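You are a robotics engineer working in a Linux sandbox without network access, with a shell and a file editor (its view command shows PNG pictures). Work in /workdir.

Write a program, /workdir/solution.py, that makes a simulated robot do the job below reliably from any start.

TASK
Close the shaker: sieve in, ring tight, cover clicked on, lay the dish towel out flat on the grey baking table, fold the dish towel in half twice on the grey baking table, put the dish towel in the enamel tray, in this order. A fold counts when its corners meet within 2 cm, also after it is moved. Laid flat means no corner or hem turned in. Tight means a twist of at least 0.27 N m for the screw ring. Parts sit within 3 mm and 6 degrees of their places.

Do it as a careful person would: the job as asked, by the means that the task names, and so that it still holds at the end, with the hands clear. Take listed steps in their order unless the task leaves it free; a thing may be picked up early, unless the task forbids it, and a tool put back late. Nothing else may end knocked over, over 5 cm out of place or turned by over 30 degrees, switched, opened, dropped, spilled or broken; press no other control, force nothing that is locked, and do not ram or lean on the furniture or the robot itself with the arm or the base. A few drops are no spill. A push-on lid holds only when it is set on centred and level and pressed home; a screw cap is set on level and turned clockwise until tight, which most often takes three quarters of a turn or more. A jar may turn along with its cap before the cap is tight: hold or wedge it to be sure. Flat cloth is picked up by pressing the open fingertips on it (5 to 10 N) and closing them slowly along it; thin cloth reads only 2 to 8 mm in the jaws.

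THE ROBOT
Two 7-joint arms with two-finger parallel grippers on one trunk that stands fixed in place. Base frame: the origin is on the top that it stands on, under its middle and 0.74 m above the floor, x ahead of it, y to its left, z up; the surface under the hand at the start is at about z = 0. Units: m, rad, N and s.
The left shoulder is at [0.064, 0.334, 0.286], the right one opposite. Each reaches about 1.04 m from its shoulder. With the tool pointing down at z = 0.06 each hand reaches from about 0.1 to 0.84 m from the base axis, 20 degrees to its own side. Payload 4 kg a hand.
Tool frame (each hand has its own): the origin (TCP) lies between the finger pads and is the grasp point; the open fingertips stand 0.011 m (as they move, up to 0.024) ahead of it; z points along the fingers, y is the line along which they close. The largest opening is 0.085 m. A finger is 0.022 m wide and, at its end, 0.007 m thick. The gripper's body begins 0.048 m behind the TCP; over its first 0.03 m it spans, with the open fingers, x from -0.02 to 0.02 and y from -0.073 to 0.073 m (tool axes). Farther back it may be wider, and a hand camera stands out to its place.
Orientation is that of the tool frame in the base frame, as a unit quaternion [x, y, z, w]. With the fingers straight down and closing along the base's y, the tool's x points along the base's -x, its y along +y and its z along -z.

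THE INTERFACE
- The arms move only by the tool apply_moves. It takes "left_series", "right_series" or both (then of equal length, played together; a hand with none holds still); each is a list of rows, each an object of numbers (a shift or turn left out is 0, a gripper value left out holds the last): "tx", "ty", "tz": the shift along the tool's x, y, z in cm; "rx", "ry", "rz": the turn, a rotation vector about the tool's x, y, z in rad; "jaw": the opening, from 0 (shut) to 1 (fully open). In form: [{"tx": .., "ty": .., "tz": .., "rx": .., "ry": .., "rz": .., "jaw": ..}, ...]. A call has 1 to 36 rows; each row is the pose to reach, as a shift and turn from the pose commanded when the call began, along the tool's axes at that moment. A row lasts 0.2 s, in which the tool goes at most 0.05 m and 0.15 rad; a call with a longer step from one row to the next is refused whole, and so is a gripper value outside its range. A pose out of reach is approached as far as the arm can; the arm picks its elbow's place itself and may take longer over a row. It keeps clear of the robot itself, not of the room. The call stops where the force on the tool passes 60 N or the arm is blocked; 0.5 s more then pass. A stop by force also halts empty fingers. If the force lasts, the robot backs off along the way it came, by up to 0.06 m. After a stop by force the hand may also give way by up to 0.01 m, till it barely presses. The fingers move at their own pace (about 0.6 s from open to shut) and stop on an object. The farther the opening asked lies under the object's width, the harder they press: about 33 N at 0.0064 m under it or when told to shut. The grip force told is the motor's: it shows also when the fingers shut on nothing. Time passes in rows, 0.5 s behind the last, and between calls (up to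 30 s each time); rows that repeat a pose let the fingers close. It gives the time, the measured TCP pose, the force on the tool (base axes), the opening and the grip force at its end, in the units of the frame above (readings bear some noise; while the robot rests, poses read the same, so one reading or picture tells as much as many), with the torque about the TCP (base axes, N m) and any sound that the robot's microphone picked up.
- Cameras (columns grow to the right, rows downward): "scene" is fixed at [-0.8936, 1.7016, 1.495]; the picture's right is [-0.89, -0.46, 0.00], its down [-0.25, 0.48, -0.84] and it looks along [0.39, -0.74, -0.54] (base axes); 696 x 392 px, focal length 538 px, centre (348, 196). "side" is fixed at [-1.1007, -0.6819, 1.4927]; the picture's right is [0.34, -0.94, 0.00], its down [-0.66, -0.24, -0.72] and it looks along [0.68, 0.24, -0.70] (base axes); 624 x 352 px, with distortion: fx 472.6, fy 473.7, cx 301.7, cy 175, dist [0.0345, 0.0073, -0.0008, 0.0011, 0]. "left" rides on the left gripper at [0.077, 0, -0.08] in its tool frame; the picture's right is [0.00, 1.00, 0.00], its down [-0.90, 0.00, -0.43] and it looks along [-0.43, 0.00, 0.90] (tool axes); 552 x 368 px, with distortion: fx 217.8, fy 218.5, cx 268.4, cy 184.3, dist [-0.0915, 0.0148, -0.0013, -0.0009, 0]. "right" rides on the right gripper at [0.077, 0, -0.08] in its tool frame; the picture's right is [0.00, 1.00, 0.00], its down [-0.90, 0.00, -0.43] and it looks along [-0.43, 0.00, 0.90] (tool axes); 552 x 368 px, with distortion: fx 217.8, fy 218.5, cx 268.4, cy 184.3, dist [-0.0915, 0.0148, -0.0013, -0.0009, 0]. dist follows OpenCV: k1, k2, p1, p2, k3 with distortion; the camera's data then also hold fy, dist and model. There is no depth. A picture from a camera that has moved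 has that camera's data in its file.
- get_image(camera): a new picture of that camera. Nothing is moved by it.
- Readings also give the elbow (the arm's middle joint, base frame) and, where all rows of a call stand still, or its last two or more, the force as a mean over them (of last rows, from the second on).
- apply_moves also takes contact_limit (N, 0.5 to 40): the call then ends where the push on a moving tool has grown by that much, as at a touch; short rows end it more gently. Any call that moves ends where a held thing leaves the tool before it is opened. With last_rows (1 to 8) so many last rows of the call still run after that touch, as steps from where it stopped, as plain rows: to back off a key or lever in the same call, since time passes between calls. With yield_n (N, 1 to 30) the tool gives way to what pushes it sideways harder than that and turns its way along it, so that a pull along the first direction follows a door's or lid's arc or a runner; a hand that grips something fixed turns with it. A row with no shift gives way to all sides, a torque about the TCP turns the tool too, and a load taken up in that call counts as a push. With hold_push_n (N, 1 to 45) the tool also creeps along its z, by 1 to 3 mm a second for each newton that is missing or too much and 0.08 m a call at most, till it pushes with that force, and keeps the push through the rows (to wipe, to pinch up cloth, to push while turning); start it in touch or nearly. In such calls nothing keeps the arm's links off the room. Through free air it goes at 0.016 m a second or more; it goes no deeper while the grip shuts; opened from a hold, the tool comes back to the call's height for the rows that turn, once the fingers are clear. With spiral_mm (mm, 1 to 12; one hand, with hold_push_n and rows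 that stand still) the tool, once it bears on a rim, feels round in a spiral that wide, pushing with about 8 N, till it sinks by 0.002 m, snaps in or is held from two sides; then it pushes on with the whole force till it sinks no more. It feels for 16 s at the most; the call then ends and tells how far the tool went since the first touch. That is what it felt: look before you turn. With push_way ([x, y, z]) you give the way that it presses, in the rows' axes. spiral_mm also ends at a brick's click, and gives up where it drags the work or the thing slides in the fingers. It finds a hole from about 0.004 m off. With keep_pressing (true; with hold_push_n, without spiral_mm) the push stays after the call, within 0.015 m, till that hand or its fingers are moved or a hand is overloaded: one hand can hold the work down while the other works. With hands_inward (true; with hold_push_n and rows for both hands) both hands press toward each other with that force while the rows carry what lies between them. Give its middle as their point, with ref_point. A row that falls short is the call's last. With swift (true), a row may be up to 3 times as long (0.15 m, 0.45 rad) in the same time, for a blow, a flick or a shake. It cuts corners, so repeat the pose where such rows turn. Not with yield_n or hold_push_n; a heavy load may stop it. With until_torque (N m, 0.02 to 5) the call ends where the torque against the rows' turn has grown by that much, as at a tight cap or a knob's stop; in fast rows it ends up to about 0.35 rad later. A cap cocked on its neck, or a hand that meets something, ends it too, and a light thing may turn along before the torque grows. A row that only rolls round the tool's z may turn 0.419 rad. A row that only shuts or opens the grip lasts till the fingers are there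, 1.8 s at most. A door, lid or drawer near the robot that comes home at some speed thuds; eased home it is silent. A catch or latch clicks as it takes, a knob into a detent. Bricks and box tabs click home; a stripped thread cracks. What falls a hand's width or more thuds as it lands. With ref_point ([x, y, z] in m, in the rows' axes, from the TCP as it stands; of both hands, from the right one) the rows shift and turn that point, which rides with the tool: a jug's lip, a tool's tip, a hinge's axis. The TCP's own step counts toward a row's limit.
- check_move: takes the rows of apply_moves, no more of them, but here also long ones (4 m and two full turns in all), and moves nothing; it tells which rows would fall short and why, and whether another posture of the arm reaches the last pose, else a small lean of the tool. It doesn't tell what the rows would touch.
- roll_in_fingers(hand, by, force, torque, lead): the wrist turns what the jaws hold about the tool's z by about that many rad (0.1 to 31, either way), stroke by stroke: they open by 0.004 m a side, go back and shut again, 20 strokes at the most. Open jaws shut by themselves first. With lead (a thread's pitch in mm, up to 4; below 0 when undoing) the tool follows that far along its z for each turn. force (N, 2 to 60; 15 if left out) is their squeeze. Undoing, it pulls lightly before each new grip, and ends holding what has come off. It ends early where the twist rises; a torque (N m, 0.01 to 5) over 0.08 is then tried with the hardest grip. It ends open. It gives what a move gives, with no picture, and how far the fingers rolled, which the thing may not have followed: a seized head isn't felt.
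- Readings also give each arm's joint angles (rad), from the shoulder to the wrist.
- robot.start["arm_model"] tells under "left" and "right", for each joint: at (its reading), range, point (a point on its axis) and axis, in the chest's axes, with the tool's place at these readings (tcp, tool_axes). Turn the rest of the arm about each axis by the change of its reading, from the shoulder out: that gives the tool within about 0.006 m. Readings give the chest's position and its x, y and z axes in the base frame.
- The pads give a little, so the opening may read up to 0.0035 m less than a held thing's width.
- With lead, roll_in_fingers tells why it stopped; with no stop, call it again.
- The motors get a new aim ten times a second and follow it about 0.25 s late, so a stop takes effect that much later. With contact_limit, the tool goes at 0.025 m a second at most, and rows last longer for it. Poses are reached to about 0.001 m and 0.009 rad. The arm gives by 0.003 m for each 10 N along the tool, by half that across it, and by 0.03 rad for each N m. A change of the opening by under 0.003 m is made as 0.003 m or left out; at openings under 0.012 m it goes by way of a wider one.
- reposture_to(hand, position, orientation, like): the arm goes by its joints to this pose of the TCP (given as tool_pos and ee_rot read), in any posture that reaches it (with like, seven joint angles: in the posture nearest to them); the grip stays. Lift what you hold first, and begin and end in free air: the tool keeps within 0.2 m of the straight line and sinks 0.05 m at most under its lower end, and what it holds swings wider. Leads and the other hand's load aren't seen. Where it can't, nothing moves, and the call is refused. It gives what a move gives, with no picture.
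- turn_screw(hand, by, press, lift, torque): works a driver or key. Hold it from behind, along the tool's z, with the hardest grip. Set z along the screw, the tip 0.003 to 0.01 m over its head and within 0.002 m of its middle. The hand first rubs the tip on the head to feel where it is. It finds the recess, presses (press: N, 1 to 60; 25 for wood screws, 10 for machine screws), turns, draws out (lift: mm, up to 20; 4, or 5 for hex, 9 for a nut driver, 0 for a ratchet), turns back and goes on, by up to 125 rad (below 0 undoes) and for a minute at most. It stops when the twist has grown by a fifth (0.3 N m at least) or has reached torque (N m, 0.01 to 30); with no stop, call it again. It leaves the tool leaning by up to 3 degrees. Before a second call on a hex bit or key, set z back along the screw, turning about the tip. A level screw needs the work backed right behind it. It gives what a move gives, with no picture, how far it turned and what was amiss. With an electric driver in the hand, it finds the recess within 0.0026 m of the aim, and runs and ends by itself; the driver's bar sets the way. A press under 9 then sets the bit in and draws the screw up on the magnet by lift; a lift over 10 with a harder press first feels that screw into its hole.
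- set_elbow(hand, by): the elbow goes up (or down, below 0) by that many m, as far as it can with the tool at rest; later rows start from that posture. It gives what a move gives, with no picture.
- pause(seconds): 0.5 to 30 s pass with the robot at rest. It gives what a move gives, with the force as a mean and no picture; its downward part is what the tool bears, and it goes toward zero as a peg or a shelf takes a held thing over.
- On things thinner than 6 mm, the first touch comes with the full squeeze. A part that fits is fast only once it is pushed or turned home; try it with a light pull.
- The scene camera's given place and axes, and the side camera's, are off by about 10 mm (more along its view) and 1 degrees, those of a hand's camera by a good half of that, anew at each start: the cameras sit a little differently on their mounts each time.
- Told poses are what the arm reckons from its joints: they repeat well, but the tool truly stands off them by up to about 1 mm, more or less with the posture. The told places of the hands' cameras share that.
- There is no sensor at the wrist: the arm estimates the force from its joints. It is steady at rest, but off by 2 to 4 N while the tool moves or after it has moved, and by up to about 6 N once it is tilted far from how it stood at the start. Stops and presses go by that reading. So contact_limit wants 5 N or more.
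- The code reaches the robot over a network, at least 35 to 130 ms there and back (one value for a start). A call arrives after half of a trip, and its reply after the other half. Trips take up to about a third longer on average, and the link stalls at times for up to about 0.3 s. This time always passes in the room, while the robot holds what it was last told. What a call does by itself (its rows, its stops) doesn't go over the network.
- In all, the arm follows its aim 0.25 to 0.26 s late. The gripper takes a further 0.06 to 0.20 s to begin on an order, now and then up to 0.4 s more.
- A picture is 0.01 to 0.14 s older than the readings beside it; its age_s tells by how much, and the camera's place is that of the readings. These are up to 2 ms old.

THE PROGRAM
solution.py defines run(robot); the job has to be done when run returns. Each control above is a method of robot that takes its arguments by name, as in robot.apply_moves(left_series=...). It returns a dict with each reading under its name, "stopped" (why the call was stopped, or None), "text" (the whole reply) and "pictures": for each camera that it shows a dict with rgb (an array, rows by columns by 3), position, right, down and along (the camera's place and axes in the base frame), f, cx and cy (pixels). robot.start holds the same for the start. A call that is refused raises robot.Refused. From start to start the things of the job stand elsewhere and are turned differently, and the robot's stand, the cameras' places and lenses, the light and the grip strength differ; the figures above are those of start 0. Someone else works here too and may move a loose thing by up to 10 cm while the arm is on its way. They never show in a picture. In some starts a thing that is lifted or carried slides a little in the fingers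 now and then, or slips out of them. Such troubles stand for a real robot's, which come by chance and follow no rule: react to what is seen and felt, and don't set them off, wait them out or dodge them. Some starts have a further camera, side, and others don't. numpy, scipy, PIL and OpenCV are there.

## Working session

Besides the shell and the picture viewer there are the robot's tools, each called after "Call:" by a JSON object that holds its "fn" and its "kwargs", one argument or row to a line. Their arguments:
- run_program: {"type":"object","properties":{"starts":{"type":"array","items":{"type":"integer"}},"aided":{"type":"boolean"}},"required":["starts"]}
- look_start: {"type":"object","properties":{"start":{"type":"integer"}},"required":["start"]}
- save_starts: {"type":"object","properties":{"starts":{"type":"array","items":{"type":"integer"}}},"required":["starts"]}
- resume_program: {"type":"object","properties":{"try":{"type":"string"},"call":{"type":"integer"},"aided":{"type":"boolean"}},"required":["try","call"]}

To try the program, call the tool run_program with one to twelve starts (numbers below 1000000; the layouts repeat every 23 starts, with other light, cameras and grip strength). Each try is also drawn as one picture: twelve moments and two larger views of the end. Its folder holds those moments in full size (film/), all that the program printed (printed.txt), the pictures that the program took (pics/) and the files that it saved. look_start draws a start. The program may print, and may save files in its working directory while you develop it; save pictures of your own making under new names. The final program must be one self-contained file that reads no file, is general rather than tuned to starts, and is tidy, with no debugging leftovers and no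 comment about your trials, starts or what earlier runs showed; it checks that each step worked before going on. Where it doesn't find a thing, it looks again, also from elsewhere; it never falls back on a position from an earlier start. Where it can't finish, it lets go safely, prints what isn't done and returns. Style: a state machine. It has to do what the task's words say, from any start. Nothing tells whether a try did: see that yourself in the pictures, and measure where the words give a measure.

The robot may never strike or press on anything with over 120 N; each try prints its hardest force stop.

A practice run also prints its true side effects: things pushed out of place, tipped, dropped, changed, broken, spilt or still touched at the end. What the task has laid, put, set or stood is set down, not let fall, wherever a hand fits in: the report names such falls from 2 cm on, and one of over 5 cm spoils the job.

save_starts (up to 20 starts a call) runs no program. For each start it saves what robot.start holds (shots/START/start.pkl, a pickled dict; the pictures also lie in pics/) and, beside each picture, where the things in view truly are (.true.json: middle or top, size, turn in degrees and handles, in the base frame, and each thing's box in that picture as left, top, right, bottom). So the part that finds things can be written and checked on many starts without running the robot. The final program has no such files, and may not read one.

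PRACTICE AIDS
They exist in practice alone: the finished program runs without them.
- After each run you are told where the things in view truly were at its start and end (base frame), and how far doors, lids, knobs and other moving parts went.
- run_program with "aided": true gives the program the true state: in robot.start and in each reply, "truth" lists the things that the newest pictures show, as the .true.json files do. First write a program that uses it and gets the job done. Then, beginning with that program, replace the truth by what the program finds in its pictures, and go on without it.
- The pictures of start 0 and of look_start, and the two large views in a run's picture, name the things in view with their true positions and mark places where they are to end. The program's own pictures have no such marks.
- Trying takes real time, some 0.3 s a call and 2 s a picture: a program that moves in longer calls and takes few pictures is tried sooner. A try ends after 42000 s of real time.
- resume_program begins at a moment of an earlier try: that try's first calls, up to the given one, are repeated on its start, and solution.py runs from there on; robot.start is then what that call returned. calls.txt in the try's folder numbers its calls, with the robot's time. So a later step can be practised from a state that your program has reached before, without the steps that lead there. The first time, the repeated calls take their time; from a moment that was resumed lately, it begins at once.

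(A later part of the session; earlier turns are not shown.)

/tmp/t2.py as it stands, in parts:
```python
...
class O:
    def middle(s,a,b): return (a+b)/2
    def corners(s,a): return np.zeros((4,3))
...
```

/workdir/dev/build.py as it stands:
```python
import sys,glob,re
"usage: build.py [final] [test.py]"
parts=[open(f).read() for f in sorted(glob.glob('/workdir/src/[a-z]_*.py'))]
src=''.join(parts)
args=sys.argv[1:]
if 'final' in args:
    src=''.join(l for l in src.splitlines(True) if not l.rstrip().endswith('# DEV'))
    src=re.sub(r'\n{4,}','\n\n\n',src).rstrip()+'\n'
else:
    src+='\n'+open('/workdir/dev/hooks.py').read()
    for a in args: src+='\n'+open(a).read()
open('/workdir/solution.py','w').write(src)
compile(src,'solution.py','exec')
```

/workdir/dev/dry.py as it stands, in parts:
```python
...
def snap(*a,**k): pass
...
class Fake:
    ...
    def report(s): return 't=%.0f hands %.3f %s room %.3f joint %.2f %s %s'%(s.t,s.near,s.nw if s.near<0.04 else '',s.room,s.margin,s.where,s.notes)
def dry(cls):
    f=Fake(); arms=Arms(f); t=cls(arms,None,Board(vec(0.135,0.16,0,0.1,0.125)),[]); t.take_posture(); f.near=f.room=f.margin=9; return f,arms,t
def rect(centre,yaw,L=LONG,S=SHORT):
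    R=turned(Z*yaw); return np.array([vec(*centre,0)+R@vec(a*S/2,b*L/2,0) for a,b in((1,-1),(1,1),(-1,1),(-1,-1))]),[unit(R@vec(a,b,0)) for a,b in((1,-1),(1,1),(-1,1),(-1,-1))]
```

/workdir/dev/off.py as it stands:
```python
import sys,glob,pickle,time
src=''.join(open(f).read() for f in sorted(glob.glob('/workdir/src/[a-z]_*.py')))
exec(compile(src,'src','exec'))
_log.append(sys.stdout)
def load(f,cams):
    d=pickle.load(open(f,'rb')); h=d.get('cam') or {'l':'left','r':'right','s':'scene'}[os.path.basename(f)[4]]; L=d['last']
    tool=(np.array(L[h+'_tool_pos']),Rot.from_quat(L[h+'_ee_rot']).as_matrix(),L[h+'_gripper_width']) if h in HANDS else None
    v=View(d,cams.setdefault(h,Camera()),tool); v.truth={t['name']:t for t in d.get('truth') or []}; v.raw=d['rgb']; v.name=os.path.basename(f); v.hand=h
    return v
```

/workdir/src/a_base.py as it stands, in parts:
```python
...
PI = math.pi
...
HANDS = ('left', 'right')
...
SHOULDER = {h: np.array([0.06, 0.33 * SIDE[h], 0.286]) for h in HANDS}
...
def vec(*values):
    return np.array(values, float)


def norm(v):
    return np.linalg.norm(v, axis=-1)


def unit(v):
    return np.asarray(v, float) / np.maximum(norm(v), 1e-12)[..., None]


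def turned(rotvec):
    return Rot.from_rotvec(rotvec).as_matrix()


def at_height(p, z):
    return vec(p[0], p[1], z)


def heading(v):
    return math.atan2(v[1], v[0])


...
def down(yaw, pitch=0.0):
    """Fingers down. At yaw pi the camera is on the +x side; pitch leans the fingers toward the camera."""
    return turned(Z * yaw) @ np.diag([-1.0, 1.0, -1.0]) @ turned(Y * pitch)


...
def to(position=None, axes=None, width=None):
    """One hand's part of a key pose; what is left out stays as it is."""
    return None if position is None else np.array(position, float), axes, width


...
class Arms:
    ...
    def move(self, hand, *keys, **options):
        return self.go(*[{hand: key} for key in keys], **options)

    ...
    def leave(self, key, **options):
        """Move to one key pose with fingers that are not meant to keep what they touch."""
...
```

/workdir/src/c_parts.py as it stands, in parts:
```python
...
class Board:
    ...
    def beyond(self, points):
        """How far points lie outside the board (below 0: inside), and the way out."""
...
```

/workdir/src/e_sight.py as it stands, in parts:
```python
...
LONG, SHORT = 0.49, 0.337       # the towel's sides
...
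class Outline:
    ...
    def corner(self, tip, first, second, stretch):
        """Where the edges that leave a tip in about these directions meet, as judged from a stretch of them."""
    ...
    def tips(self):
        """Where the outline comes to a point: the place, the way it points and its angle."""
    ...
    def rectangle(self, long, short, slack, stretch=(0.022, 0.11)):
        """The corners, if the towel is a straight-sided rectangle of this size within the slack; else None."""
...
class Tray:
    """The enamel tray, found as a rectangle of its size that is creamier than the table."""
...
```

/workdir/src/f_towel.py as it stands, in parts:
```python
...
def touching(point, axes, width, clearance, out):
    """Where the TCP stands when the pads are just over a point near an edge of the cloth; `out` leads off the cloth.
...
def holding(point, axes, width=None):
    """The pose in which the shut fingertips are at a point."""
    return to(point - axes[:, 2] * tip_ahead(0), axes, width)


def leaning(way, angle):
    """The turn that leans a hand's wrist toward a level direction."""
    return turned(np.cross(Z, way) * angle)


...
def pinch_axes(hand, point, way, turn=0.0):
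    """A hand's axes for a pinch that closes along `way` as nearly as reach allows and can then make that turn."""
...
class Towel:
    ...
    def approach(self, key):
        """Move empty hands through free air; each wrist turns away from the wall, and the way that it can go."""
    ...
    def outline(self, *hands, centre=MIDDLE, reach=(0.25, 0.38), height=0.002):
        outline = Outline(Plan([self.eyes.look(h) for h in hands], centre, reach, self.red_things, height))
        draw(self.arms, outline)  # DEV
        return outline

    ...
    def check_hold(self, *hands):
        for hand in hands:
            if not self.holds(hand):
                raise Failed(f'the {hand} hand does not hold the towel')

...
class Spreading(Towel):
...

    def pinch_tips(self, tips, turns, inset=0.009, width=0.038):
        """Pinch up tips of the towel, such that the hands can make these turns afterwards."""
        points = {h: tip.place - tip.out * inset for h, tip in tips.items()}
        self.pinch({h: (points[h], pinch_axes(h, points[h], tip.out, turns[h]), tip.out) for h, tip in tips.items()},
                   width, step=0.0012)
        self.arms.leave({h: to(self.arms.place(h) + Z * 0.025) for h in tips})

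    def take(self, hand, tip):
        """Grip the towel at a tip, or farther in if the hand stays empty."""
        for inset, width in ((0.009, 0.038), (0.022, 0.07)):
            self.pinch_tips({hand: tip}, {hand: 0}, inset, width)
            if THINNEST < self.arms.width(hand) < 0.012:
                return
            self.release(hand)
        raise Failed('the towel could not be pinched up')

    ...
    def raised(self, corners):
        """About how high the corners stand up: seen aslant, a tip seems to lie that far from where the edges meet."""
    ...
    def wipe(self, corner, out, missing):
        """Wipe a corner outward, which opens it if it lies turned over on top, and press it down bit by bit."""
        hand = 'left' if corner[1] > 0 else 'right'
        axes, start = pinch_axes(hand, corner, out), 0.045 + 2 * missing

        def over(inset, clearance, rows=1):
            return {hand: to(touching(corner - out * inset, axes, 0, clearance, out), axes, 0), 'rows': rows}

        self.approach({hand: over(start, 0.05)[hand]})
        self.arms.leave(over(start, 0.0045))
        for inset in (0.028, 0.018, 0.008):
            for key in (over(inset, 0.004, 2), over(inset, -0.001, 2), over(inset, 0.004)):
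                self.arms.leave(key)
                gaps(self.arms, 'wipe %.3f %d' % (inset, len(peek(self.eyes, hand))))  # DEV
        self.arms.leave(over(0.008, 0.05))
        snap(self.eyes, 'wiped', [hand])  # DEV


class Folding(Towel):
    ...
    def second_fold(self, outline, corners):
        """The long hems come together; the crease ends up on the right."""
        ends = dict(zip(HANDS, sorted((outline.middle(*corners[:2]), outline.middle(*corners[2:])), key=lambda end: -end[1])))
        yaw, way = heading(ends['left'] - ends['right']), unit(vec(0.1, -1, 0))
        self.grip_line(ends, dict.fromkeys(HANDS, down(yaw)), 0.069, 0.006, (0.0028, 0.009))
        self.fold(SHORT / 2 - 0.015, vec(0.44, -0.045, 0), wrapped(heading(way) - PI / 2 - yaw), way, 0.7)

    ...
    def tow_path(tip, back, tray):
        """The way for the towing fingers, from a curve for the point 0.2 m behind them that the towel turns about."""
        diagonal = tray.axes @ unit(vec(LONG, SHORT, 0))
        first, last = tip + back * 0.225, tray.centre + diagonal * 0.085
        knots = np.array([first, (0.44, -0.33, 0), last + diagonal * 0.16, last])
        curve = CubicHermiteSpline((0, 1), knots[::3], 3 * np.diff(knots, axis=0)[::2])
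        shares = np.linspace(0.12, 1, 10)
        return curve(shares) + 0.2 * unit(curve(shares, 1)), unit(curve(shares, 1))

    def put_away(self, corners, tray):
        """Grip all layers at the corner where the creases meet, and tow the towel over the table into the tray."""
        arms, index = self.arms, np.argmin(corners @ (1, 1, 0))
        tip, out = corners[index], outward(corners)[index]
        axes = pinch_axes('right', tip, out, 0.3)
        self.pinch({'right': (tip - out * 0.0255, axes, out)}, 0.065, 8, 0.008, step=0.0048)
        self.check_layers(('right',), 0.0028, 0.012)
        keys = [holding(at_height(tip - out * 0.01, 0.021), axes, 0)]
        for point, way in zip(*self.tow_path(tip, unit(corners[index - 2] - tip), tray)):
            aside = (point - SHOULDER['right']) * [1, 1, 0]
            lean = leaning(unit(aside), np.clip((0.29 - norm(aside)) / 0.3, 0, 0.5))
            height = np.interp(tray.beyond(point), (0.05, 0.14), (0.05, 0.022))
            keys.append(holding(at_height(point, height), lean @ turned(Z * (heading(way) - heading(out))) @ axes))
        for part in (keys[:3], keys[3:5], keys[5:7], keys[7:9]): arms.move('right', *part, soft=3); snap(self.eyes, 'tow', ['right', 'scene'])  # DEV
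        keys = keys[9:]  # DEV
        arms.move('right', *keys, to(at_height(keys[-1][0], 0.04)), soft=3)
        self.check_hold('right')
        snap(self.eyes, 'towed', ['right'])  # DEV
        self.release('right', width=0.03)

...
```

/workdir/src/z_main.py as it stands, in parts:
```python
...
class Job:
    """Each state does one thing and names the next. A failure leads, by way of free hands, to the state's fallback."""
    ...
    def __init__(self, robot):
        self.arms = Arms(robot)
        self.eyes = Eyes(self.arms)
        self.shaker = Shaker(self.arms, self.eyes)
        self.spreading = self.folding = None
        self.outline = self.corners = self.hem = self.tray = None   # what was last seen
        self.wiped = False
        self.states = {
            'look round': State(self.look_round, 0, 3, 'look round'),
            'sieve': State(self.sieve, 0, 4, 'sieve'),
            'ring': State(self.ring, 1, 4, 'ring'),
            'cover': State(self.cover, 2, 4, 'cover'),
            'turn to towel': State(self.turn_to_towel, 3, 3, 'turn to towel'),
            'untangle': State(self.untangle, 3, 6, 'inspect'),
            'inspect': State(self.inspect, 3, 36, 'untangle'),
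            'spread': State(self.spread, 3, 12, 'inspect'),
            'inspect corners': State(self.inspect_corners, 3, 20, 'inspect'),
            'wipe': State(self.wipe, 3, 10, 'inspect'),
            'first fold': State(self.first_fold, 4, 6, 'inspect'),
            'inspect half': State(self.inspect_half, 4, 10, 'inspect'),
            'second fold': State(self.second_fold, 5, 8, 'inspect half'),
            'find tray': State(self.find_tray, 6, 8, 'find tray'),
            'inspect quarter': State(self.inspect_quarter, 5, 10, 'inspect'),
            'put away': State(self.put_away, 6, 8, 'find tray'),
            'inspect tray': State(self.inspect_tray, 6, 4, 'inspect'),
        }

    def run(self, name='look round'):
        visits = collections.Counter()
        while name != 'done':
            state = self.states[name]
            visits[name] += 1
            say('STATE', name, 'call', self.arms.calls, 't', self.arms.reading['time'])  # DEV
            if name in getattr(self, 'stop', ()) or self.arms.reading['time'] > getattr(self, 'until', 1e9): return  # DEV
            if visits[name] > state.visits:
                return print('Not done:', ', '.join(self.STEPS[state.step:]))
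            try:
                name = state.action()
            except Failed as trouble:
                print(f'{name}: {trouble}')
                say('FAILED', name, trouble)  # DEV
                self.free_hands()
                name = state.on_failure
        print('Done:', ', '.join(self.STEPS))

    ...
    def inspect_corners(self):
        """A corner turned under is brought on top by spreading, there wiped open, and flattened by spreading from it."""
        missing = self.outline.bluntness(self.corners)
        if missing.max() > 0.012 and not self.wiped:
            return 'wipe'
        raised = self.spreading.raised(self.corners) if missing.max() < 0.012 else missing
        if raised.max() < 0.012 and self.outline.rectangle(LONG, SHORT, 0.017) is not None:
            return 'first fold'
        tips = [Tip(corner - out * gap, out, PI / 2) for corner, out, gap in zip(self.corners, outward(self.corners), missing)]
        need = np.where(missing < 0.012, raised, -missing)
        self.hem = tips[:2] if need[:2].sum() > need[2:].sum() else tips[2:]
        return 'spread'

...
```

```bash
cd /workdir && python3 - <<'E'
import re
p='src/f_towel.py'; s=open(p).read()
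def rep(a,b):
    global s
    assert s.count(a)==1,(a,s.count(a))
    s=s.replace(a,b)
rep("def pinch_tips(self, tips, turns, inset=0.009, width=0.038):","def pinch_tips(self, tips, turns, inset=0.012, width=0.046):")
rep("((0.009, 0.038), (0.022, 0.07))","((0.011, 0.042), (0.022, 0.07))")
a=s.index('        """Wipe a corner outward'); b=s.index("        snap(self.eyes, 'wiped'")
s=s[:a]+'''        """Wipe a corner outward, which opens it if it lies turned over on top, and press it down."""
        hand = 'left' if corner[1] > 0 else 'right'
        axes, start = pinch_axes(hand, corner, out), 0.045 + 2 * missing

        def over(inset, clearance, rows=1):
            return {hand: to(touching(corner - out * inset, axes, 0, clearance, out), axes, 0), 'rows': rows}

        self.approach({hand: over(start, 0.05)[hand]})
        for key in (over(start, 0.0045), over(0.008, 0.004, 6), over(0.008, -0.001, 2), over(0.008, 0.05)):
            self.arms.leave(key)
'''+s[b:]
rep('''        """The long hems come together; the crease ends up on the right."""
        ends = dict(zip(HANDS, sorted((outline.middle(*corners[:2]), outline.middle(*corners[2:])), key=lambda end: -end[1])))
''','''        """The long hems come together, with the crease on the right. The far half, which lands on top, needs less cloth."""
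        left, right = sorted((outline.middle(*corners[:2]), outline.middle(*corners[2:])), key=lambda end: -end[1])
        ends = {'left': left + X * 0.001, 'right': right + X * 0.005}
''')
rep('''        diagonal = tray.axes @ unit(vec(LONG, SHORT, 0))
        first, last = tip + back * 0.225, tray.centre + diagonal * 0.085
        knots = np.array([first, (0.44, -0.33, 0), last + diagonal * 0.16, last])
''','''        trail = tray.axes @ turned(Z * 0.68)[:, 0]
        first, last = tip + back * 0.225, tray.centre - tray.axes @ (0.092, 0.057, 0) + trail * 0.2
        knots = np.array([first, (0.44, -0.33, 0), last + trail * 0.16, last])
''')
a=s.index("        for point, way in zip(*self.tow_path"); b=s.index("        self.check_hold('right')\n        snap(self.eyes, 'towed'")
s=s[:a]+'''        points, ways = self.tow_path(tip, unit(corners[index - 2] - tip), tray)
        for point, way in zip(points, ways):
            aside = (point - SHOULDER['right']) * [1, 1, 0]
            lean = leaning(unit(aside), np.clip((0.29 - norm(aside)) / 0.3, 0, 0.5))
            height = min(np.interp(tray.beyond(point), (0.03, 0.16), (0.09, 0.022)), 0.04 + 0.7 * norm(point - points[-1]))
            keys.append(holding(at_height(point, height), lean @ turned(Z * (heading(way) - heading(out))) @ axes))
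        arms.move('right', *keys, to(keys[-1][0] - Z * 0.024), soft=3)
'''+s[b:]
open(p,'w').write(s)

p='src/z_main.py'; s=open(p).read()
rep("        self.wiped = False\n        self.states","        self.wiped, self.visits = False, collections.Counter()\n        self.states")
rep("        visits = collections.Counter()\n","")
rep("            visits[name] += 1","            self.visits[name] += 1")
rep("            if visits[name] > state.visits:","            if self.visits[name] > state.visits:")
rep('''        if raised.max() < 0.012 and self.outline.rectangle(LONG, SHORT, 0.017) is not None:
''','''        allowed = vec(0.016, 0.018, 0.018, 0.018) + 0.002 * max(0, self.visits['spread'] - 3)
        if missing.max() < 0.012 and (raised < allowed).all() and self.outline.rectangle(LONG, SHORT, 0.017) is not None:
''')
rep("        self.hem = tips[:2] if need[:2].sum() > need[2:].sum() else tips[2:]","        self.hem = tips[:2] if need[:2] @ abs(need[:2]) > need[2:] @ abs(need[2:]) else tips[2:]")
open(p,'w').write(s)
E
cat > dev/t.py <<'E'
def run(robot):
    job=Job(robot); job.until=760; job.run()
E
python3 dev/build.py dev/t.py; cat /tmp/t.py | head -40; ls /tmp/*.py
```

```text
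exec(open('/workdir/dev/dry.py').read())
import traceback
class O:
    def middle(s,a,b): return (a+b)/2
def tr(e): print('  ',e,[l.name+':%d'%l.lineno for l in traceback.extract_tb(e.__traceback__)][1:])
for centre,yaw in (((0.475,0),0),((0.51,-0.01),0.05),((0.46,0.05),-0.1),((0.5,-0.05),0.1)):
    f,arms,t=dry(Spreading); c,o=rect(centre,yaw)
    try: t.smooth(c); t.approach(t.SURVEY)
    except Failed as e: tr(e)
    print('smooth',centre,f.report())
    f,arms,t=dry(Folding)
    try: t.first_fold(O(),c); t.approach(t.SURVEY)
    except Failed as e: tr(e)
    print('fold1',centre,f.report())
for centre,yaw in (((0.46,0.14),0),((0.47,0.14),0.08),((0.45,0.14),-0.08)):
    f,arms,t=dry(Folding); c,o=rect(centre,yaw-PI/2,SHORT,LONG/2)
    try: t.second_fold(O(),c); t.approach({'right':t.OVER_TRAY[0]}); t.approach(t.SURVEY)
    except Failed as e: tr(e)
    print('fold2',centre,f.report())
for x,y,a in ((0.156,-0.574,-13),(0.171,-0.57,-22),(0.133,-0.55,-10),(0.129,-0.594,0),(0.133,-0.656,20),(0.182,-0.64,27),(0.25,-0.6,0),(0.13,-0.73,0)):
    f,arms,t=dry(Folding); c,o=rect((0.43,0.04),0.1-PI/2,LONG/2,SHORT/2); T=Tray.__new__(Tray); T.centre,T.axes=vec(x,y,0),turned(Z*math.radians(a))
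    try: t.put_away(c,T); t.approach({'right':t.OVER_TRAY[0]})
    except Failed as e: tr(e)
    print('tow',x,y,a,f.report())
    i=np.argmin(c@(1,1,0)); P,W=t.tow_path(c[i],unit(c[i-2]-c[i]),T); print('     ',c[i,:2],[(int(p[0]*100),int(p[1]*100),int(np.degrees(heading(w))%360)) for p,w in zip(P,W)])
/tmp/a.py
/tmp/heap.py
/tmp/k.py
/tmp/mm.py
/tmp/p.py
/tmp/r.py
/tmp/t.py
/tmp/t2.py
/tmp/t3.py
/tmp/t4.py
/tmp/t5.py
/tmp/t6.py
```

```bash
cd /workdir && cat > /tmp/tw.py <<'E'
exec(open('/workdir/dev/dry.py').read())
import traceback
def tr(e): print('  ',e,[l.name+':%d'%l.lineno for l in traceback.extract_tb(e.__traceback__)][1:])
for x,y,a in ((0.156,-0.574,-13),(0.171,-0.57,-22),(0.133,-0.55,-10),(0.129,-0.594,0),(0.138,-0.6,-21),(0.133,-0.656,20),(0.182,-0.64,27),(0.105,-0.662,-3),(0.174,-0.555,-1)):
    f,arms,t=dry(Folding); c,o=rect((0.43,0.01),0.1-PI/2,LONG/2,SHORT/2); T=Tray.__new__(Tray); T.centre,T.axes=vec(x,y,0),turned(Z*math.radians(a))
    try: t.put_away(c,T); t.approach({'right':t.OVER_TRAY[0]})
    except Failed as e: tr(e)
    print('tow',x,y,a,f.report())
    i=np.argmin(c@(1,1,0)); P,W=t.tow_path(c[i],unit(c[i-2]-c[i]),T); print('     ',c[i,:2],[(int(p[0]*100),int(p[1]*100),int(np.degrees(heading(w))%360)) for p,w in zip(P,W)])
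E
cd /tmp && timeout 500 python3 /tmp/tw.py 2>&1 | cut -c1-260
```

```text
tow 0.156 -0.574 -13 t=17 hands 0.212  room 0.058 joint 0.18 ('r', 4, [0.05, -0.61, 0.04]) [('flip', 'right', [0.33, -0.07, 0.02], [0.67, 0.63, -0.12, 2.15, 0.22, 0.3, -1.66])]
      [ 0.317 -0.086] [(43, -26, 260), (41, -35, 258), (38, -42, 255), (35, -49, 250), (30, -53, 244), (26, -57, 237), (21, -59, 229), (15, -60, 220), (10, -60, 212), (5, -60, 205)]
tow 0.171 -0.57 -22 t=17 hands 0.212  room 0.058 joint 0.18 ('r', 4, [0.06, -0.59, 0.04]) [('flip', 'right', [0.33, -0.07, 0.02], [0.67, 0.63, -0.12, 2.15, 0.22, 0.3, -1.66])]
      [ 0.317 -0.086] [(44, -26, 262), (42, -36, 260), (40, -43, 258), (37, -50, 255), (33, -55, 249), (29, -59, 242), (23, -61, 232), (17, -61, 220), (12, -60, 207), (6, -58, 196)]
tow 0.133 -0.55 -10 t=17 hands 0.212  room 0.058 joint 0.18 ('r', 4, [0.03, -0.59, 0.04]) [('flip', 'right', [0.33, -0.07, 0.02], [0.67, 0.63, -0.12, 2.15, 0.22, 0.3, -1.66])]
      [ 0.317 -0.086] [(43, -26, 259), (40, -34, 255), (36, -41, 251), (32, -47, 245), (27, -51, 238), (22, -53, 231), (17, -55, 223), (12, -56, 217), (7, -57, 212), (3, -59, 208)]
tow 0.129 -0.594 0 t=17 hands 0.212  room 0.058 joint 0.19 ('r', 4, [0.33, -0.07, 0.02]) [('flip', 'right', [0.33, -0.07, 0.02], [0.67, 0.63, -0.12, 2.15, 0.22, 0.3, -1.66])]
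      [ 0.317 -0.086] [(42, -26, 258), (39, -34, 254), (35, -41, 249), (30, -47, 243), (25, -51, 237), (20, -54, 231), (16, -57, 226), (11, -59, 222), (7, -62, 219), (3, -65, 218)]
tow 0.138 -0.6 -21 t=17 hands 0.212  room 0.058 joint 0.18 ('r', 4, [0.03, -0.62, 0.04]) [('flip', 'right', [0.33, -0.07, 0.02], [0.67, 0.63, -0.12, 2.15, 0.22, 0.3, -1.66])]
      [ 0.317 -0.086] [(43, -26, 261), (41, -36, 258), (38, -44, 255), (35, -51, 251), (31, -56, 246), (26, -60, 239), (20, -63, 230), (14, -64, 220), (8, -63, 209), (3, -62, 197)]
tow 0.133 -0.656 20 t=17 hands 0.212  room 0.058 joint 0.19 ('r', 4, [0.33, -0.07, 0.02]) [('flip', 'right', [0.33, -0.07, 0.02], [0.67, 0.63, -0.12, 2.15, 0.22, 0.3, -1.66])]
      [ 0.317 -0.086] [(41, -26, 256), (37, -34, 250), (32, -41, 244), (27, -47, 239), (22, -51, 234), (17, -56, 231), (13, -60, 229), (9, -64, 229), (7, -68, 232), (6, -74, 238)]
tow 0.182 -0.64 27 t=17 hands 0.212  room 0.058 joint 0.19 ('r', 4, [0.33, -0.07, 0.02]) [('flip', 'right', [0.33, -0.07, 0.02], [0.67, 0.63, -0.12, 2.15, 0.22, 0.3, -1.66])]
      [ 0.317 -0.086] [(42, -26, 257), (37, -34, 251), (33, -41, 246), (28, -46, 240), (23, -50, 236), (19, -54, 233), (16, -58, 232), (13, -63, 233), (12, -67, 238), (12, -73, 245)]
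tow 0.105 -0.662 -3 t=17 hands 0.212  room 0.058 joint 0.19 ('r', 4, [0.33, -0.07, 0.02]) [('flip', 'right', [0.33, -0.07, 0.02], [0.67, 0.63, -0.12, 2.15, 0.22, 0.3, -1.66])]
      [ 0.317 -0.086] [(42, -26, 258), (39, -35, 254), (35, -43, 250), (30, -50, 245), (25, -56, 240), (20, -60, 235), (15, -64, 230), (10, -67, 225), (5, -69, 220), (1, -71, 215)]
tow 0.174 -0.555 -1 t=17 hands 0.212  room 0.058 joint 0.18 ('r', 4, [0.08, -0.61, 0.04]) [('flip', 'right', [0.33, -0.07, 0.02], [0.67, 0.63, -0.12, 2.15, 0.22, 0.3, -1.66])]
      [ 0.317 -0.086] [(43, -26, 260), (40, -34, 256), (37, -41, 252), (33, -46, 247), (29, -50, 241), (24, -52, 234), (20, -54, 227), (15, -56, 222), (11, -58, 218), (8, -61, 217)]
```

Call:
{"fn": "run_program", "kwargs": {
  "starts": [4,8,9],
  "aided": true
}}

```text
start 4: the program ran to its end; ended at 364 s after 308 calls; force stops 0; side effects: shaker cover is still touched; picture: runs/067_start4/film.png
truly, at the start (base frame, m): sieve top middle [0.263, 0.23, 0.018], turned -85.0 degrees; screw ring middle [0.047, 0.229, 0.02], turned -90.0 degrees; dust cover middle [0.08, 0.115, 0.019], turned -90.0 degrees; dish towel middle [0.194, -0.237, 0.025], its own corners [[0.267, -0.345, 0.001], [0.157, -0.23, 0.001], [0.082, -0.209, 0.013], [0.257, -0.311, 0.041]], 16% lying open; grey baking table top [0.33, -0.23, 0.0], turned 90.0 degrees; towel tray top [0.133, -0.55, 0.004], turned -100.0 degrees; enamel tray middle [0.133, -0.55, 0.014], turned -100.0 degrees
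truly, at the end (base frame, m): sieve top middle [0.193, 0.125, 0.1], turned -111.0 degrees; screw ring middle [0.193, 0.125, 0.094], turned 41.0 degrees; dust cover middle [0.265, 0.132, 0.182], turned -105.0 degrees; dish towel middle [0.194, -0.237, 0.025], its own corners [[0.267, -0.345, 0.001], [0.157, -0.23, 0.001], [0.082, -0.209, 0.013], [0.257, -0.311, 0.041]], 16% lying open; grey baking table top [0.33, -0.23, 0.0], turned 90.0 degrees; towel tray top [0.133, -0.55, 0.004], turned -100.0 degrees; shaker can middle [0.193, 0.125, 0.055], turned -103.0 degrees; small drying board middle [0.135, 0.16, 0.006], turned -90.0 degrees
truly, parts that move: pink mailer left front ear turns from 90 (shut) to 0 (open) degrees: -0 at the start, -0 to -0 on the way, -0 at the end; pink mailer left inner wall turns from 90 (shut) to 0 (open) degrees: 0 at the start, 0 to 0 on the way, 0 at the end; pink mailer left outer wall turns from 90 (shut) to 0 (open) degrees: 0 at the start, 0 to 0 on the way, 0 at the end
sieve: a pose was out of reach
sieve: the sieve was not found
sieve: the sieve was not found
cover: a pose was out of reach
letting go: reposture_to was refused: it found no way there; nothing moved
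letting go: reposture_to was refused: it found no way there; nothing moved
letting go: reposture_to was refused: it found no way there; nothing moved
cover: reposture_to was refused: it found no way there; nothing moved
letting go: reposture_to was refused: it found no way there; nothing moved
letting go: reposture_to was refused: it found no way there; nothing moved
letting go: reposture_to was refused: it found no way there; nothing moved
cover: reposture_to was refused: it found no way there; nothing moved
letting go: reposture_to was refused: it found no way there; nothing moved
letting go: reposture_to was refused: it found no way there; nothing moved
letting go: reposture_to was refused: it found no way there; nothing moved
cover: reposture_to was refused: it found no way there; nothing moved
letting go: reposture_to was refused: it found no way there; nothing moved
letting go: reposture_to was refused: it found no way there; nothing moved
letting go: reposture_to was refused: it found no way there; nothing moved
Not done: cover clicked on, towel laid flat, first fold, second fold, towel in the tray

start 8: the program ran to its end; ended at 237 s after 156 calls; force stops 0; side effects: none; picture: runs/067_start8/film.png
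truly, at the start (base frame, m): sieve top middle [0.006, 0.217, 0.018], turned 163.0 degrees; screw ring middle [0.096, 0.196, 0.02], turned 16.0 degrees; dust cover middle [0.118, 0.056, 0.017], turned -78.0 degrees; dish towel middle [0.173, -0.23, 0.026], its own corners [[0.254, -0.334, 0.001], [0.147, -0.233, 0.001], [0.03, -0.201, 0.027], [0.237, -0.292, 0.055]], 20% lying open; grey baking table top [0.33, -0.23, 0.0], turned 90.0 degrees; towel tray top [0.124, -0.642, 0.004], turned -79.0 degrees
truly, at the end (base frame, m): sieve top middle [0.224, 0.101, 0.101], turned 94.0 degrees; screw ring middle [0.096, 0.196, 0.02], turned 16.0 degrees; dust cover middle [0.118, 0.056, 0.017], turned -78.0 degrees; dish towel middle [0.173, -0.23, 0.026], its own corners [[0.254, -0.334, 0.001], [0.147, -0.233, 0.001], [0.03, -0.201, 0.027], [0.237, -0.292, 0.055]], 20% lying open; grey baking table top [0.33, -0.23, 0.0], turned 90.0 degrees; towel tray top [0.124, -0.642, 0.004], turned -79.0 degrees; shaker can middle [0.224, 0.101, 0.055], turned -28.0 degrees; small drying board middle [0.135, 0.16, 0.006], turned -90.0 degrees
truly, parts that move: pink mailer left front ear turns from 90 (shut) to 0 (open) degrees: -0 at the start, -0 to -0 on the way, -0 at the end; pink mailer left inner wall turns from 90 (shut) to 0 (open) degrees: 0 at the start, 0 to 0 on the way, 0 at the end; pink mailer left outer wall turns from 90 (shut) to 0 (open) degrees: 0 at the start, 0 to 0 on the way, 0 at the end; pink mailer front wall turns from 90 (shut) to 0 (open) degrees: 0 at the start, 0 to 0 on the way, 0 at the end
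sieve: the sieve does not go on
letting go: stopped in row 5 (right hand): the held thing left the tool; the commanded pose is now the measured one
sieve: the sieve was not found
sieve: the sieve was not found
sieve: the sieve was not found
Not done: sieve in, ring tight, cover clicked on, towel laid flat, first fold, second fold, towel in the tray

start 9: the program ran to its end; ended at 358 s after 242 calls; force stops 0; side effects: none; picture: runs/067_start9/film.png
truly, at the start (base frame, m): sieve top middle [0.241, 0.228, 0.022], turned 9.0 degrees; screw ring middle [0.009, 0.194, 0.018], turned 60.0 degrees; dust cover middle [0.08, 0.115, 0.019], turned -90.0 degrees; dish towel middle [0.192, -0.187, 0.032], its own corners [[0.292, -0.253, 0.001], [0.152, -0.182, 0.001], [0.053, -0.187, 0.001], [0.256, -0.223, 0.039]], 14% lying open; grey baking table top [0.33, -0.23, 0.0], turned 90.0 degrees; towel tray top [0.172, -0.652, 0.004], turned -71.0 degrees; shaker can middle [0.195, 0.125, 0.055], turned -90.0 degrees; enamel tray middle [0.172, -0.652, 0.014], turned -71.0 degrees
truly, at the end (base frame, m): sieve top middle [0.197, 0.127, 0.101], turned -65.0 degrees; screw ring middle [0.197, 0.127, 0.094], turned 131.0 degrees; dust cover middle [0.197, 0.127, 0.113], turned -121.0 degrees; dish towel middle [0.192, -0.187, 0.032], its own corners [[0.292, -0.253, 0.001], [0.152, -0.182, 0.001], [0.053, -0.187, 0.001], [0.256, -0.223, 0.039]], 14% lying open; grey baking table top [0.33, -0.23, 0.0], turned 90.0 degrees; towel tray top [0.172, -0.652, 0.004], turned -71.0 degrees; shaker can middle [0.197, 0.127, 0.055], turned -103.0 degrees; small drying board middle [0.134, 0.161, 0.006], turned -90.0 degrees
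truly, parts that move: pink mailer left inner wall turns from 90 (shut) to 0 (open) degrees: 0 at the start, 0 to 0 on the way, 0 at the end; pink mailer left front ear turns from 90 (shut) to 0 (open) degrees: -0 at the start, -0 to -0 on the way, -0 at the end
cover: the can is not in sight
cover: the can cannot be made out
cover: the can cannot be made out
cover: the can cannot be made out
Not done: cover clicked on, towel laid flat, first fold, second fold, towel in the tray
```

```bash
cd /workdir; ls runs | tail -4; for r in $(ls -d runs/* | tail -3); do echo == $r; cat $r/printed.txt | tail -20; grep "STATE\|FAILED" $r/log.txt | cut -c1-160; done
```

```text
066_start6
067_start4
067_start8
067_start9
== runs/067_start4
sieve: a pose was out of reach
sieve: the sieve was not found
sieve: the sieve was not found
cover: a pose was out of reach
letting go: reposture_to was refused: it found no way there; nothing moved
letting go: reposture_to was refused: it found no way there; nothing moved
letting go: reposture_to was refused: it found no way there; nothing moved
cover: reposture_to was refused: it found no way there; nothing moved
letting go: reposture_to was refused: it found no way there; nothing moved
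letting go: reposture_to was refused: it found no way there; nothing moved
letting go: reposture_to was refused: it found no way there; nothing moved
cover: reposture_to was refused: it found no way there; nothing moved
letting go: reposture_to was refused: it found no way there; nothing moved
letting go: reposture_to was refused: it found no way there; nothing moved
letting go: reposture_to was refused: it found no way there; nothing moved
cover: reposture_to was refused: it found no way there; nothing moved
letting go: reposture_to was refused: it found no way there; nothing moved
letting go: reposture_to was refused: it found no way there; nothing moved
letting go: reposture_to was refused: it found no way there; nothing moved
Not done: cover clicked on, towel laid flat, first fold, second fold, towel in the tray
STATE look round call 0 t 0.0
STATE sieve call 24 t 35.8
FAILED sieve a pose was out of reach
STATE sieve call 49 t 77.3
FAILED sieve the sieve was not found
STATE sieve call 76 t 119.0
FAILED sieve the sieve was not found
STATE sieve call 103 t 159.0
STATE ring call 147 t 217.2
STATE cover call 186 t 307.5
FAILED cover a pose was out of reach
FAILED letting go reposture_to was refused: it found no way there; nothing moved
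FAILED letting go reposture_to was refused: it found no way there; nothing moved
FAILED letting go reposture_to was refused: it found no way there; nothing moved
STATE cover call 221 t 331.1
FAILED cover reposture_to was refused: it found no way there; nothing moved
FAILED letting go reposture_to was refused: it found no way there; nothing moved
FAILED letting go reposture_to was refused: it found no way there; nothing moved
FAILED letting go reposture_to was refused: it found no way there; nothing moved
STATE cover call 250 t 341.7
FAILED cover reposture_to was refused: it found no way there; nothing moved
FAILED letting go reposture_to was refused: it found no way there; nothing moved
FAILED letting go reposture_to was refused: it found no way there; nothing moved
FAILED letting go reposture_to was refused: it found no way there; nothing moved
STATE cover call 279 t 352.4
FAILED cover reposture_to was refused: it found no way there; nothing moved
FAILED letting go reposture_to was refused: it found no way there; nothing moved
FAILED letting go reposture_to was refused: it found no way there; nothing moved
FAILED letting go reposture_to was refused: it found no way there; nothing moved
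STATE cover call 308 t 363.0
== runs/067_start8
sieve: the sieve does not go on
letting go: stopped in row 5 (right hand): the held thing left the tool; the commanded pose is now the measured one
sieve: the sieve was not found
sieve: the sieve was not found
sieve: the sieve was not found
Not done: sieve in, ring tight, cover clicked on, towel laid flat, first fold, second fold, towel in the tray
STATE look round call 0 t 0.0
STATE sieve call 24 t 37.9
FAILED sieve the sieve does not go on
FAILED letting go stopped in row 5 (right hand): the held thing left the tool; the commanded pose is now the measured one
STATE sieve call 75 t 110.4
FAILED sieve the sieve was not found
STATE sieve call 102 t 152.7
FAILED sieve the sieve was not found
STATE sieve call 129 t 194.3
FAILED sieve the sieve was not found
STATE sieve call 156 t 236.6
== runs/067_start9
cover: the can is not in sight
cover: the can cannot be made out
cover: the can cannot be made out
cover: the can cannot be made out
Not done: cover clicked on, towel laid flat, first fold, second fold, towel in the tray
STATE look round call 0 t 0.0
STATE sieve call 24 t 37.5
STATE ring call 41 t 67.5
STATE cover call 96 t 201.8
FAILED cover the can is not in sight
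STATE cover call 125 t 243.8
FAILED cover the can cannot be made out
STATE cover call 164 t 282.5
FAILED cover the can cannot be made out
STATE cover call 203 t 320.1
FAILED cover the can cannot be made out
STATE cover call 242 t 357.9
```

```bash
cd /workdir; sed -n 1,175p runs/067_start4/log.txt | grep -v "^ *| *$" | cut -c1-230 | sed 's/ F\[[^]]*\]//g' | head -150
```

```text
STATE look round call 0 t 0.0
1 repos t=3.5(9) l [0.4497, 0.4005, 0.2506] w0.0851 g0
2 pic p002l
3 repos t=14.5(27) r [0.27, 0.0002, 0.2299] w0.0851 g0
4 pic p004r
6 apply t=17.6(7) r [0.2577, 0.1457, 0.1806] w0.0851 g0
7 pic p007r
9 apply t=20.8(7) r [0.1376, 0.0656, 0.1897] w0.0851 g0
10 pic p010r
12 apply t=24.1(8) r [0.1278, 0.1259, 0.1998] w0.0851 g0
13 pic p013r
calibrate [-0.005, -0.0013, 0.0125, -0.0007, 0.0013, -0.0174, 0.1355, 0.1605, 1.5723, 0.0991, 0.1191] 0.8599
15 apply t=27.6(6) r [0.1655, 0.0609, 0.1997] w0.0851 g0
17 apply t=29.9(8) l [0.3364, 0.1797, 0.1688] w0.0851 g0
18 pic p018l
20 apply t=32.1(6) l [0.3551, 0.1307, 0.1203] w0.0851 g0
21 pic p021l
calibrate [-0.0021, 0.0018, 0.0013, -0.0059, 0.0095, 0.0015, 0.1355, 0.1605, 1.5723, 0.0991, 0.1191] 0.7093
23 apply t=35.8(10) l [0.4505, 0.4001, 0.2506] w0.0851 g0
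24 pic p024r
can [0.1957, 0.1257, 0.012] 0.7252223
search ring [0.0481, 0.2289, 0.0118] [-0.0, -0.0, 1.0] score 0.76 next 0.00 share 0.99
search cover [0.081, 0.1155, 0.0115] [-0.0001, -0.0001, 1.0] score 0.75 next 0.27 share 1.00
search sieve [0.2589, 0.2304, 0.0088] [0.4738, 0.0046, 0.8806] score 0.64 next 0.34 share 0.93
STATE sieve call 24 t 35.8
grip plan sieve cost 0.44 z [-0.0536, -0.0046, -0.9986] x [0.9986, 0.0009, -0.0536] room 0.0223
26 apply t=46.8(8) r [0.2937, 0.2303, 0.0801] w0.0621 g0
27 pic p027r
hover sieve [0.2587, 0.2293, 0.0086] score 0.47 share 0.79 true [0.263, 0.23, 0.018]
28 apply t=47.8(3) r [0.2807, 0.2297, 0.0585] w0.0624 g0
29 apply t=50.0(6) r [0.2711, 0.2296, 0.0398] w0.0621 g0
30 apply t=51.7(5) r [0.2722, 0.2294, 0.0405] w0.0408 g27
31 apply t=53.3(8) r [0.2931, 0.2303, 0.1756] w0.0408 g27
32 apply t=56.7(17) r [0.1854, 0.1209, 0.1743] w0.0408 g27
33 check right hand would fall short: row 3 (row 3: joint 4 at its end (1 is at the shoulder); short by 0.045 m and 0.0 rad; no clear posture reaches the last 
35 apply t=60.1(15) r [0.1218, 0.0073, 0.0425] w0.0408 g28
36 apply t=62.0(9) r [0.1223, 0.0086, 0.0328] w0.0408 g28
    | stopped in row 6 (right hand): the force on the tool changed by as much as was asked; the commanded pose now lies on the row's line, as far along as the tool got
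37 apply t=63.8(6) r [0.1226, 0.0077, 0.0329] w0.0552 g0
38 apply t=65.7(6) r [0.1225, 0.008, 0.175] w0.0552 g0
39 check right hand would fall short: row 6, 7 (row 6: joint 4 at its end (1 is at the shoulder); short by 0.033 m and 0.0 rad; no clear posture reaches the la
40 check right hand would fall short: row 8, 9 (row 8: joint 4, 7 at its end (1 is at the shoulder); short by 0.025 m and 0.0 rad; no clear posture reaches the
41 check right hand would fall short: row 3, 4 (row 3: joint 4 at its end (1 is at the shoulder); short by 0.008 m and 0.0 rad; no clear posture reaches the la
grip plan sieve cost 0.13 z [-0.1102, 0.4114, -0.9048] x [-0.2342, 0.8739, 0.4259] room 0.0228
43 apply t=70.9(13) r [0.1262, 0.0064, 0.0787] w0.0624 g0
44 pic p044r
hover sieve [0.1253, 0.0113, -0.0003] score 0.56 share 0.96 true [0.124, 0.01, 0.01]
45 apply t=72.5(3) r [0.1269, 0.0095, 0.0544] w0.0624 g0
46 apply t=73.8(2) r [0.1273, 0.01, 0.0508] w0.0624 g0
    | right hand out of reach, approached as far as the arm can: row 3 (row 3: joint 4, 7 at its end (1 is at the shoulder); short by 0.005 m and 0.0 rad)
FAILED sieve a pose was out of reach
47 apply t=76.4(6) r [0.1278, 0.0102, 0.175] w0.0624 g0
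49 apply t=77.3(2) l [0.4505, 0.4001, 0.2504] w0.0851 g0
STATE sieve call 49 t 77.3
51 apply t=79.4(7) r [0.2646, 0.1312, 0.1993] w0.0851 g0
52 pic p052r
54 apply t=81.7(5) r [0.1358, 0.1206, 0.1994] w0.0851 g0
55 pic p055r
57 apply t=84.2(5) r [0.196, 0.0402, 0.2012] w0.0851 g0
58 pic p058r
can [0.1959, 0.1256, 0.012] 0.69607466
search ring [0.0483, 0.2289, 0.0118] [0.0, -0.0, 1.0] score 0.76 next 0.00 share 1.00
search cover [0.0813, 0.1155, 0.0117] [-0.0001, -0.0, 1.0] score 0.72 next 0.27 share 1.00
search sieve [0.1252, 0.0111, 0.0] [0.0, 0.0, 1.0] score 0.37 next 0.31 share 0.90
60 apply t=91.5(6) r [0.3348, 0.2415, 0.2185] w0.0851 g0
61 pic p061r
63 apply t=94.2(5) r [0.3354, -0.0097, 0.2193] w0.0851 g0
64 pic p064r
66 apply t=96.3(5) r [0.2654, 0.1305, 0.1998] w0.0851 g0
67 pic p067r
69 apply t=98.5(4) r [0.1363, 0.1202, 0.2002] w0.0851 g0
70 pic p070r
72 apply t=100.8(5) r [0.1958, 0.0404, 0.2001] w0.0851 g0
73 pic p073r
can [0.1958, 0.1256, 0.012] 0.65622544
search ring [0.0479, 0.229, 0.0117] [-0.0001, 0.0001, 1.0] score 0.79 next 0.05 share 0.99
search cover [0.081, 0.1153, 0.0115] [0.0001, -0.0, 1.0] score 0.77 next 0.25 share 1.00
search sieve [0.125, 0.011, -0.0002] [0.0, 0.0, 1.0] score 0.41 next 0.33 share 0.79
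FAILED sieve the sieve was not found
74 apply t=118.2(37) r [0.1958, 0.0406, 0.2003] w0.0851 g0
76 apply t=119.0(1) l [0.4495, 0.3999, 0.2498] w0.0851 g0
STATE sieve call 76 t 119.0
78 apply t=120.7(3) r [0.2655, 0.1309, 0.1992] w0.0851 g0
79 pic p079r
81 apply t=123.0(4) r [0.136, 0.1204, 0.1999] w0.0851 g0
82 pic p082r
84 apply t=125.3(4) r [0.1955, 0.0403, 0.2005] w0.0851 g0
85 pic p085r
can [0.1957, 0.1254, 0.012] 0.71425354
search ring [0.048, 0.2289, 0.0117] [0.0, -0.0, 1.0] score 0.76 next 0.00 share 1.00
search cover [0.081, 0.1153, 0.0116] [-0.0, -0.0, 1.0] score 0.73 next 0.29 share 0.99
search sieve [0.1249, 0.0109, 0.0] [0.0, 0.0, 1.0] score 0.36 next 0.31 share 0.91
87 apply t=132.5(5) r [0.336, 0.2404, 0.2193] w0.0851 g0
88 pic p088r
90 apply t=135.0(5) r [0.3351, -0.0102, 0.2198] w0.0851 g0
91 pic p091r
93 apply t=137.1(4) r [0.2651, 0.1316, 0.1991] w0.0851 g0
94 pic p094r
96 apply t=139.3(5) r [0.1363, 0.1203, 0.2006] w0.0851 g0
97 pic p097r
99 apply t=141.6(6) r [0.1951, 0.0401, 0.2004] w0.0851 g0
100 pic p100r
can [0.1959, 0.1255, 0.012] 0.66417074
search ring [0.048, 0.2289, 0.0116] [-0.0001, 0.0, 1.0] score 0.79 next 0.05 share 0.99
search cover [0.081, 0.1152, 0.0114] [0.0001, -0.0, 1.0] score 0.77 next 0.25 share 1.00
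search sieve [0.125, 0.0108, -0.0001] [0.0, 0.0, 1.0] score 0.41 next 0.33 share 0.80
FAILED sieve the sieve was not found
101 apply t=158.1(39) r [0.1952, 0.0402, 0.2002] w0.0851 g0
103 apply t=159.0(2) l [0.4494, 0.4002, 0.2503] w0.0851 g0
STATE sieve call 103 t 159.0
105 apply t=160.7(5) r [0.266, 0.1312, 0.1994] w0.0851 g0
106 pic p106r
108 apply t=162.9(5) r [0.1348, 0.1207, 0.1997] w0.0851 g0
109 pic p109r
111 apply t=165.2(6) r [0.1956, 0.0399, 0.1999] w0.0851 g0
112 pic p112r
can [0.1958, 0.1255, 0.012] 0.7084164
search ring [0.0483, 0.2288, 0.0119] [-0.0, -0.0001, 1.0] score 0.76 next 0.00 share 1.00
search cover [0.0812, 0.1153, 0.0117] [-0.0001, -0.0001, 1.0] score 0.73 next 0.27 share 1.00
search sieve [0.1252, 0.0112, 0.0] [-0.0, -0.0, 1.0] score 0.36 next 0.32 share 0.91
114 apply t=172.0(5) r [0.3348, 0.2416, 0.2195] w0.0851 g0
115 pic p115r
117 apply t=174.5(7) r [0.3354, -0.0097, 0.221] w0.0851 g0
118 pic p118r
120 apply t=176.6(5) r [0.2648, 0.1303, 0.1994] w0.0851 g0
121 pic p121r
123 apply t=178.8(5) r [0.1362, 0.12, 0.2001] w0.0851 g0
124 pic p124r
126 apply t=181.1(6) r [0.1958, 0.0407, 0.1992] w0.0851 g0
127 pic p127r
can [0.1958, 0.1255, 0.012] 0.67227095
search ring [0.048, 0.229, 0.0118] [-0.0001, 0.0, 1.0] score 0.79 next 0.05 share 0.97
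search cover [0.081, 0.1153, 0.0116] [-0.0, -0.0001, 1.0] score 0.78 next 0.26 share 1.00
search sieve [0.1251, 0.0111, 0.0] [-0.0, 0.0, 1.0] score 0.42 next 0.33 share 0.83
128 check right hand would fall short: row 3, 4 (row 3: joint 4 at its end (1 is at the shoulder); short by 0.02 m and 0.0 rad; no clear posture reaches the las
129 check right hand would fall short: row 2, 3 (row 2: joint 4 at its end (1 is at the shoulder); short by 0.013 m and 0.0 rad; no clear posture reaches the la
130 check right hand would fall short: row 7 (row 7: joint 4 at its end (1 is at the shoulder); short by 0.042 m and 0.0 rad; no clear posture reaches the last 
grip plan sieve cost 0.13 z [-0.1102, 0.4114, -0.9048] x [-0.2342, 0.8739, 0.4259] room 0.0229
132 apply t=198.3(5) r [0.1254, 0.0067, 0.0793] w0.0624 g0
133 pic p133r
hover sieve [0.1252, 0.011, -0.0003] score 0.51 share 0.90 true [0.124, 0.01, 0.01]
134 apply t=199.3(2) r [0.1263, 0.0081, 0.054] w0.0624 g0
135 apply t=201.5(5) r [0.1266, 0.0077, 0.0335] w0.0624 g0
136 apply t=203.8(7) r [0.1264, 0.0077, 0.0338] w0.0408 g27
137 apply t=205.6(7) r [0.1255, 0.0069, 0.1753] w0.0408 g27
138 apply t=208.4(10) r [0.1498, 0.0792, 0.1579] w0.0408 g27
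139 pic p139r
held sieve [-0.0107, 0.0007, 0.0338] was [-0.0112, -0.0, 0.0323] [0.4187, 0.0007, -0.9081] 0.8966
sight can [0.196, 0.1254, 0.0115] score 0.65 share 1.00 true [0.195, 0.125, 0.055]
140 apply t=209.9(6) r [0.1927, 0.1228, 0.1389] w0.0408 g28
```

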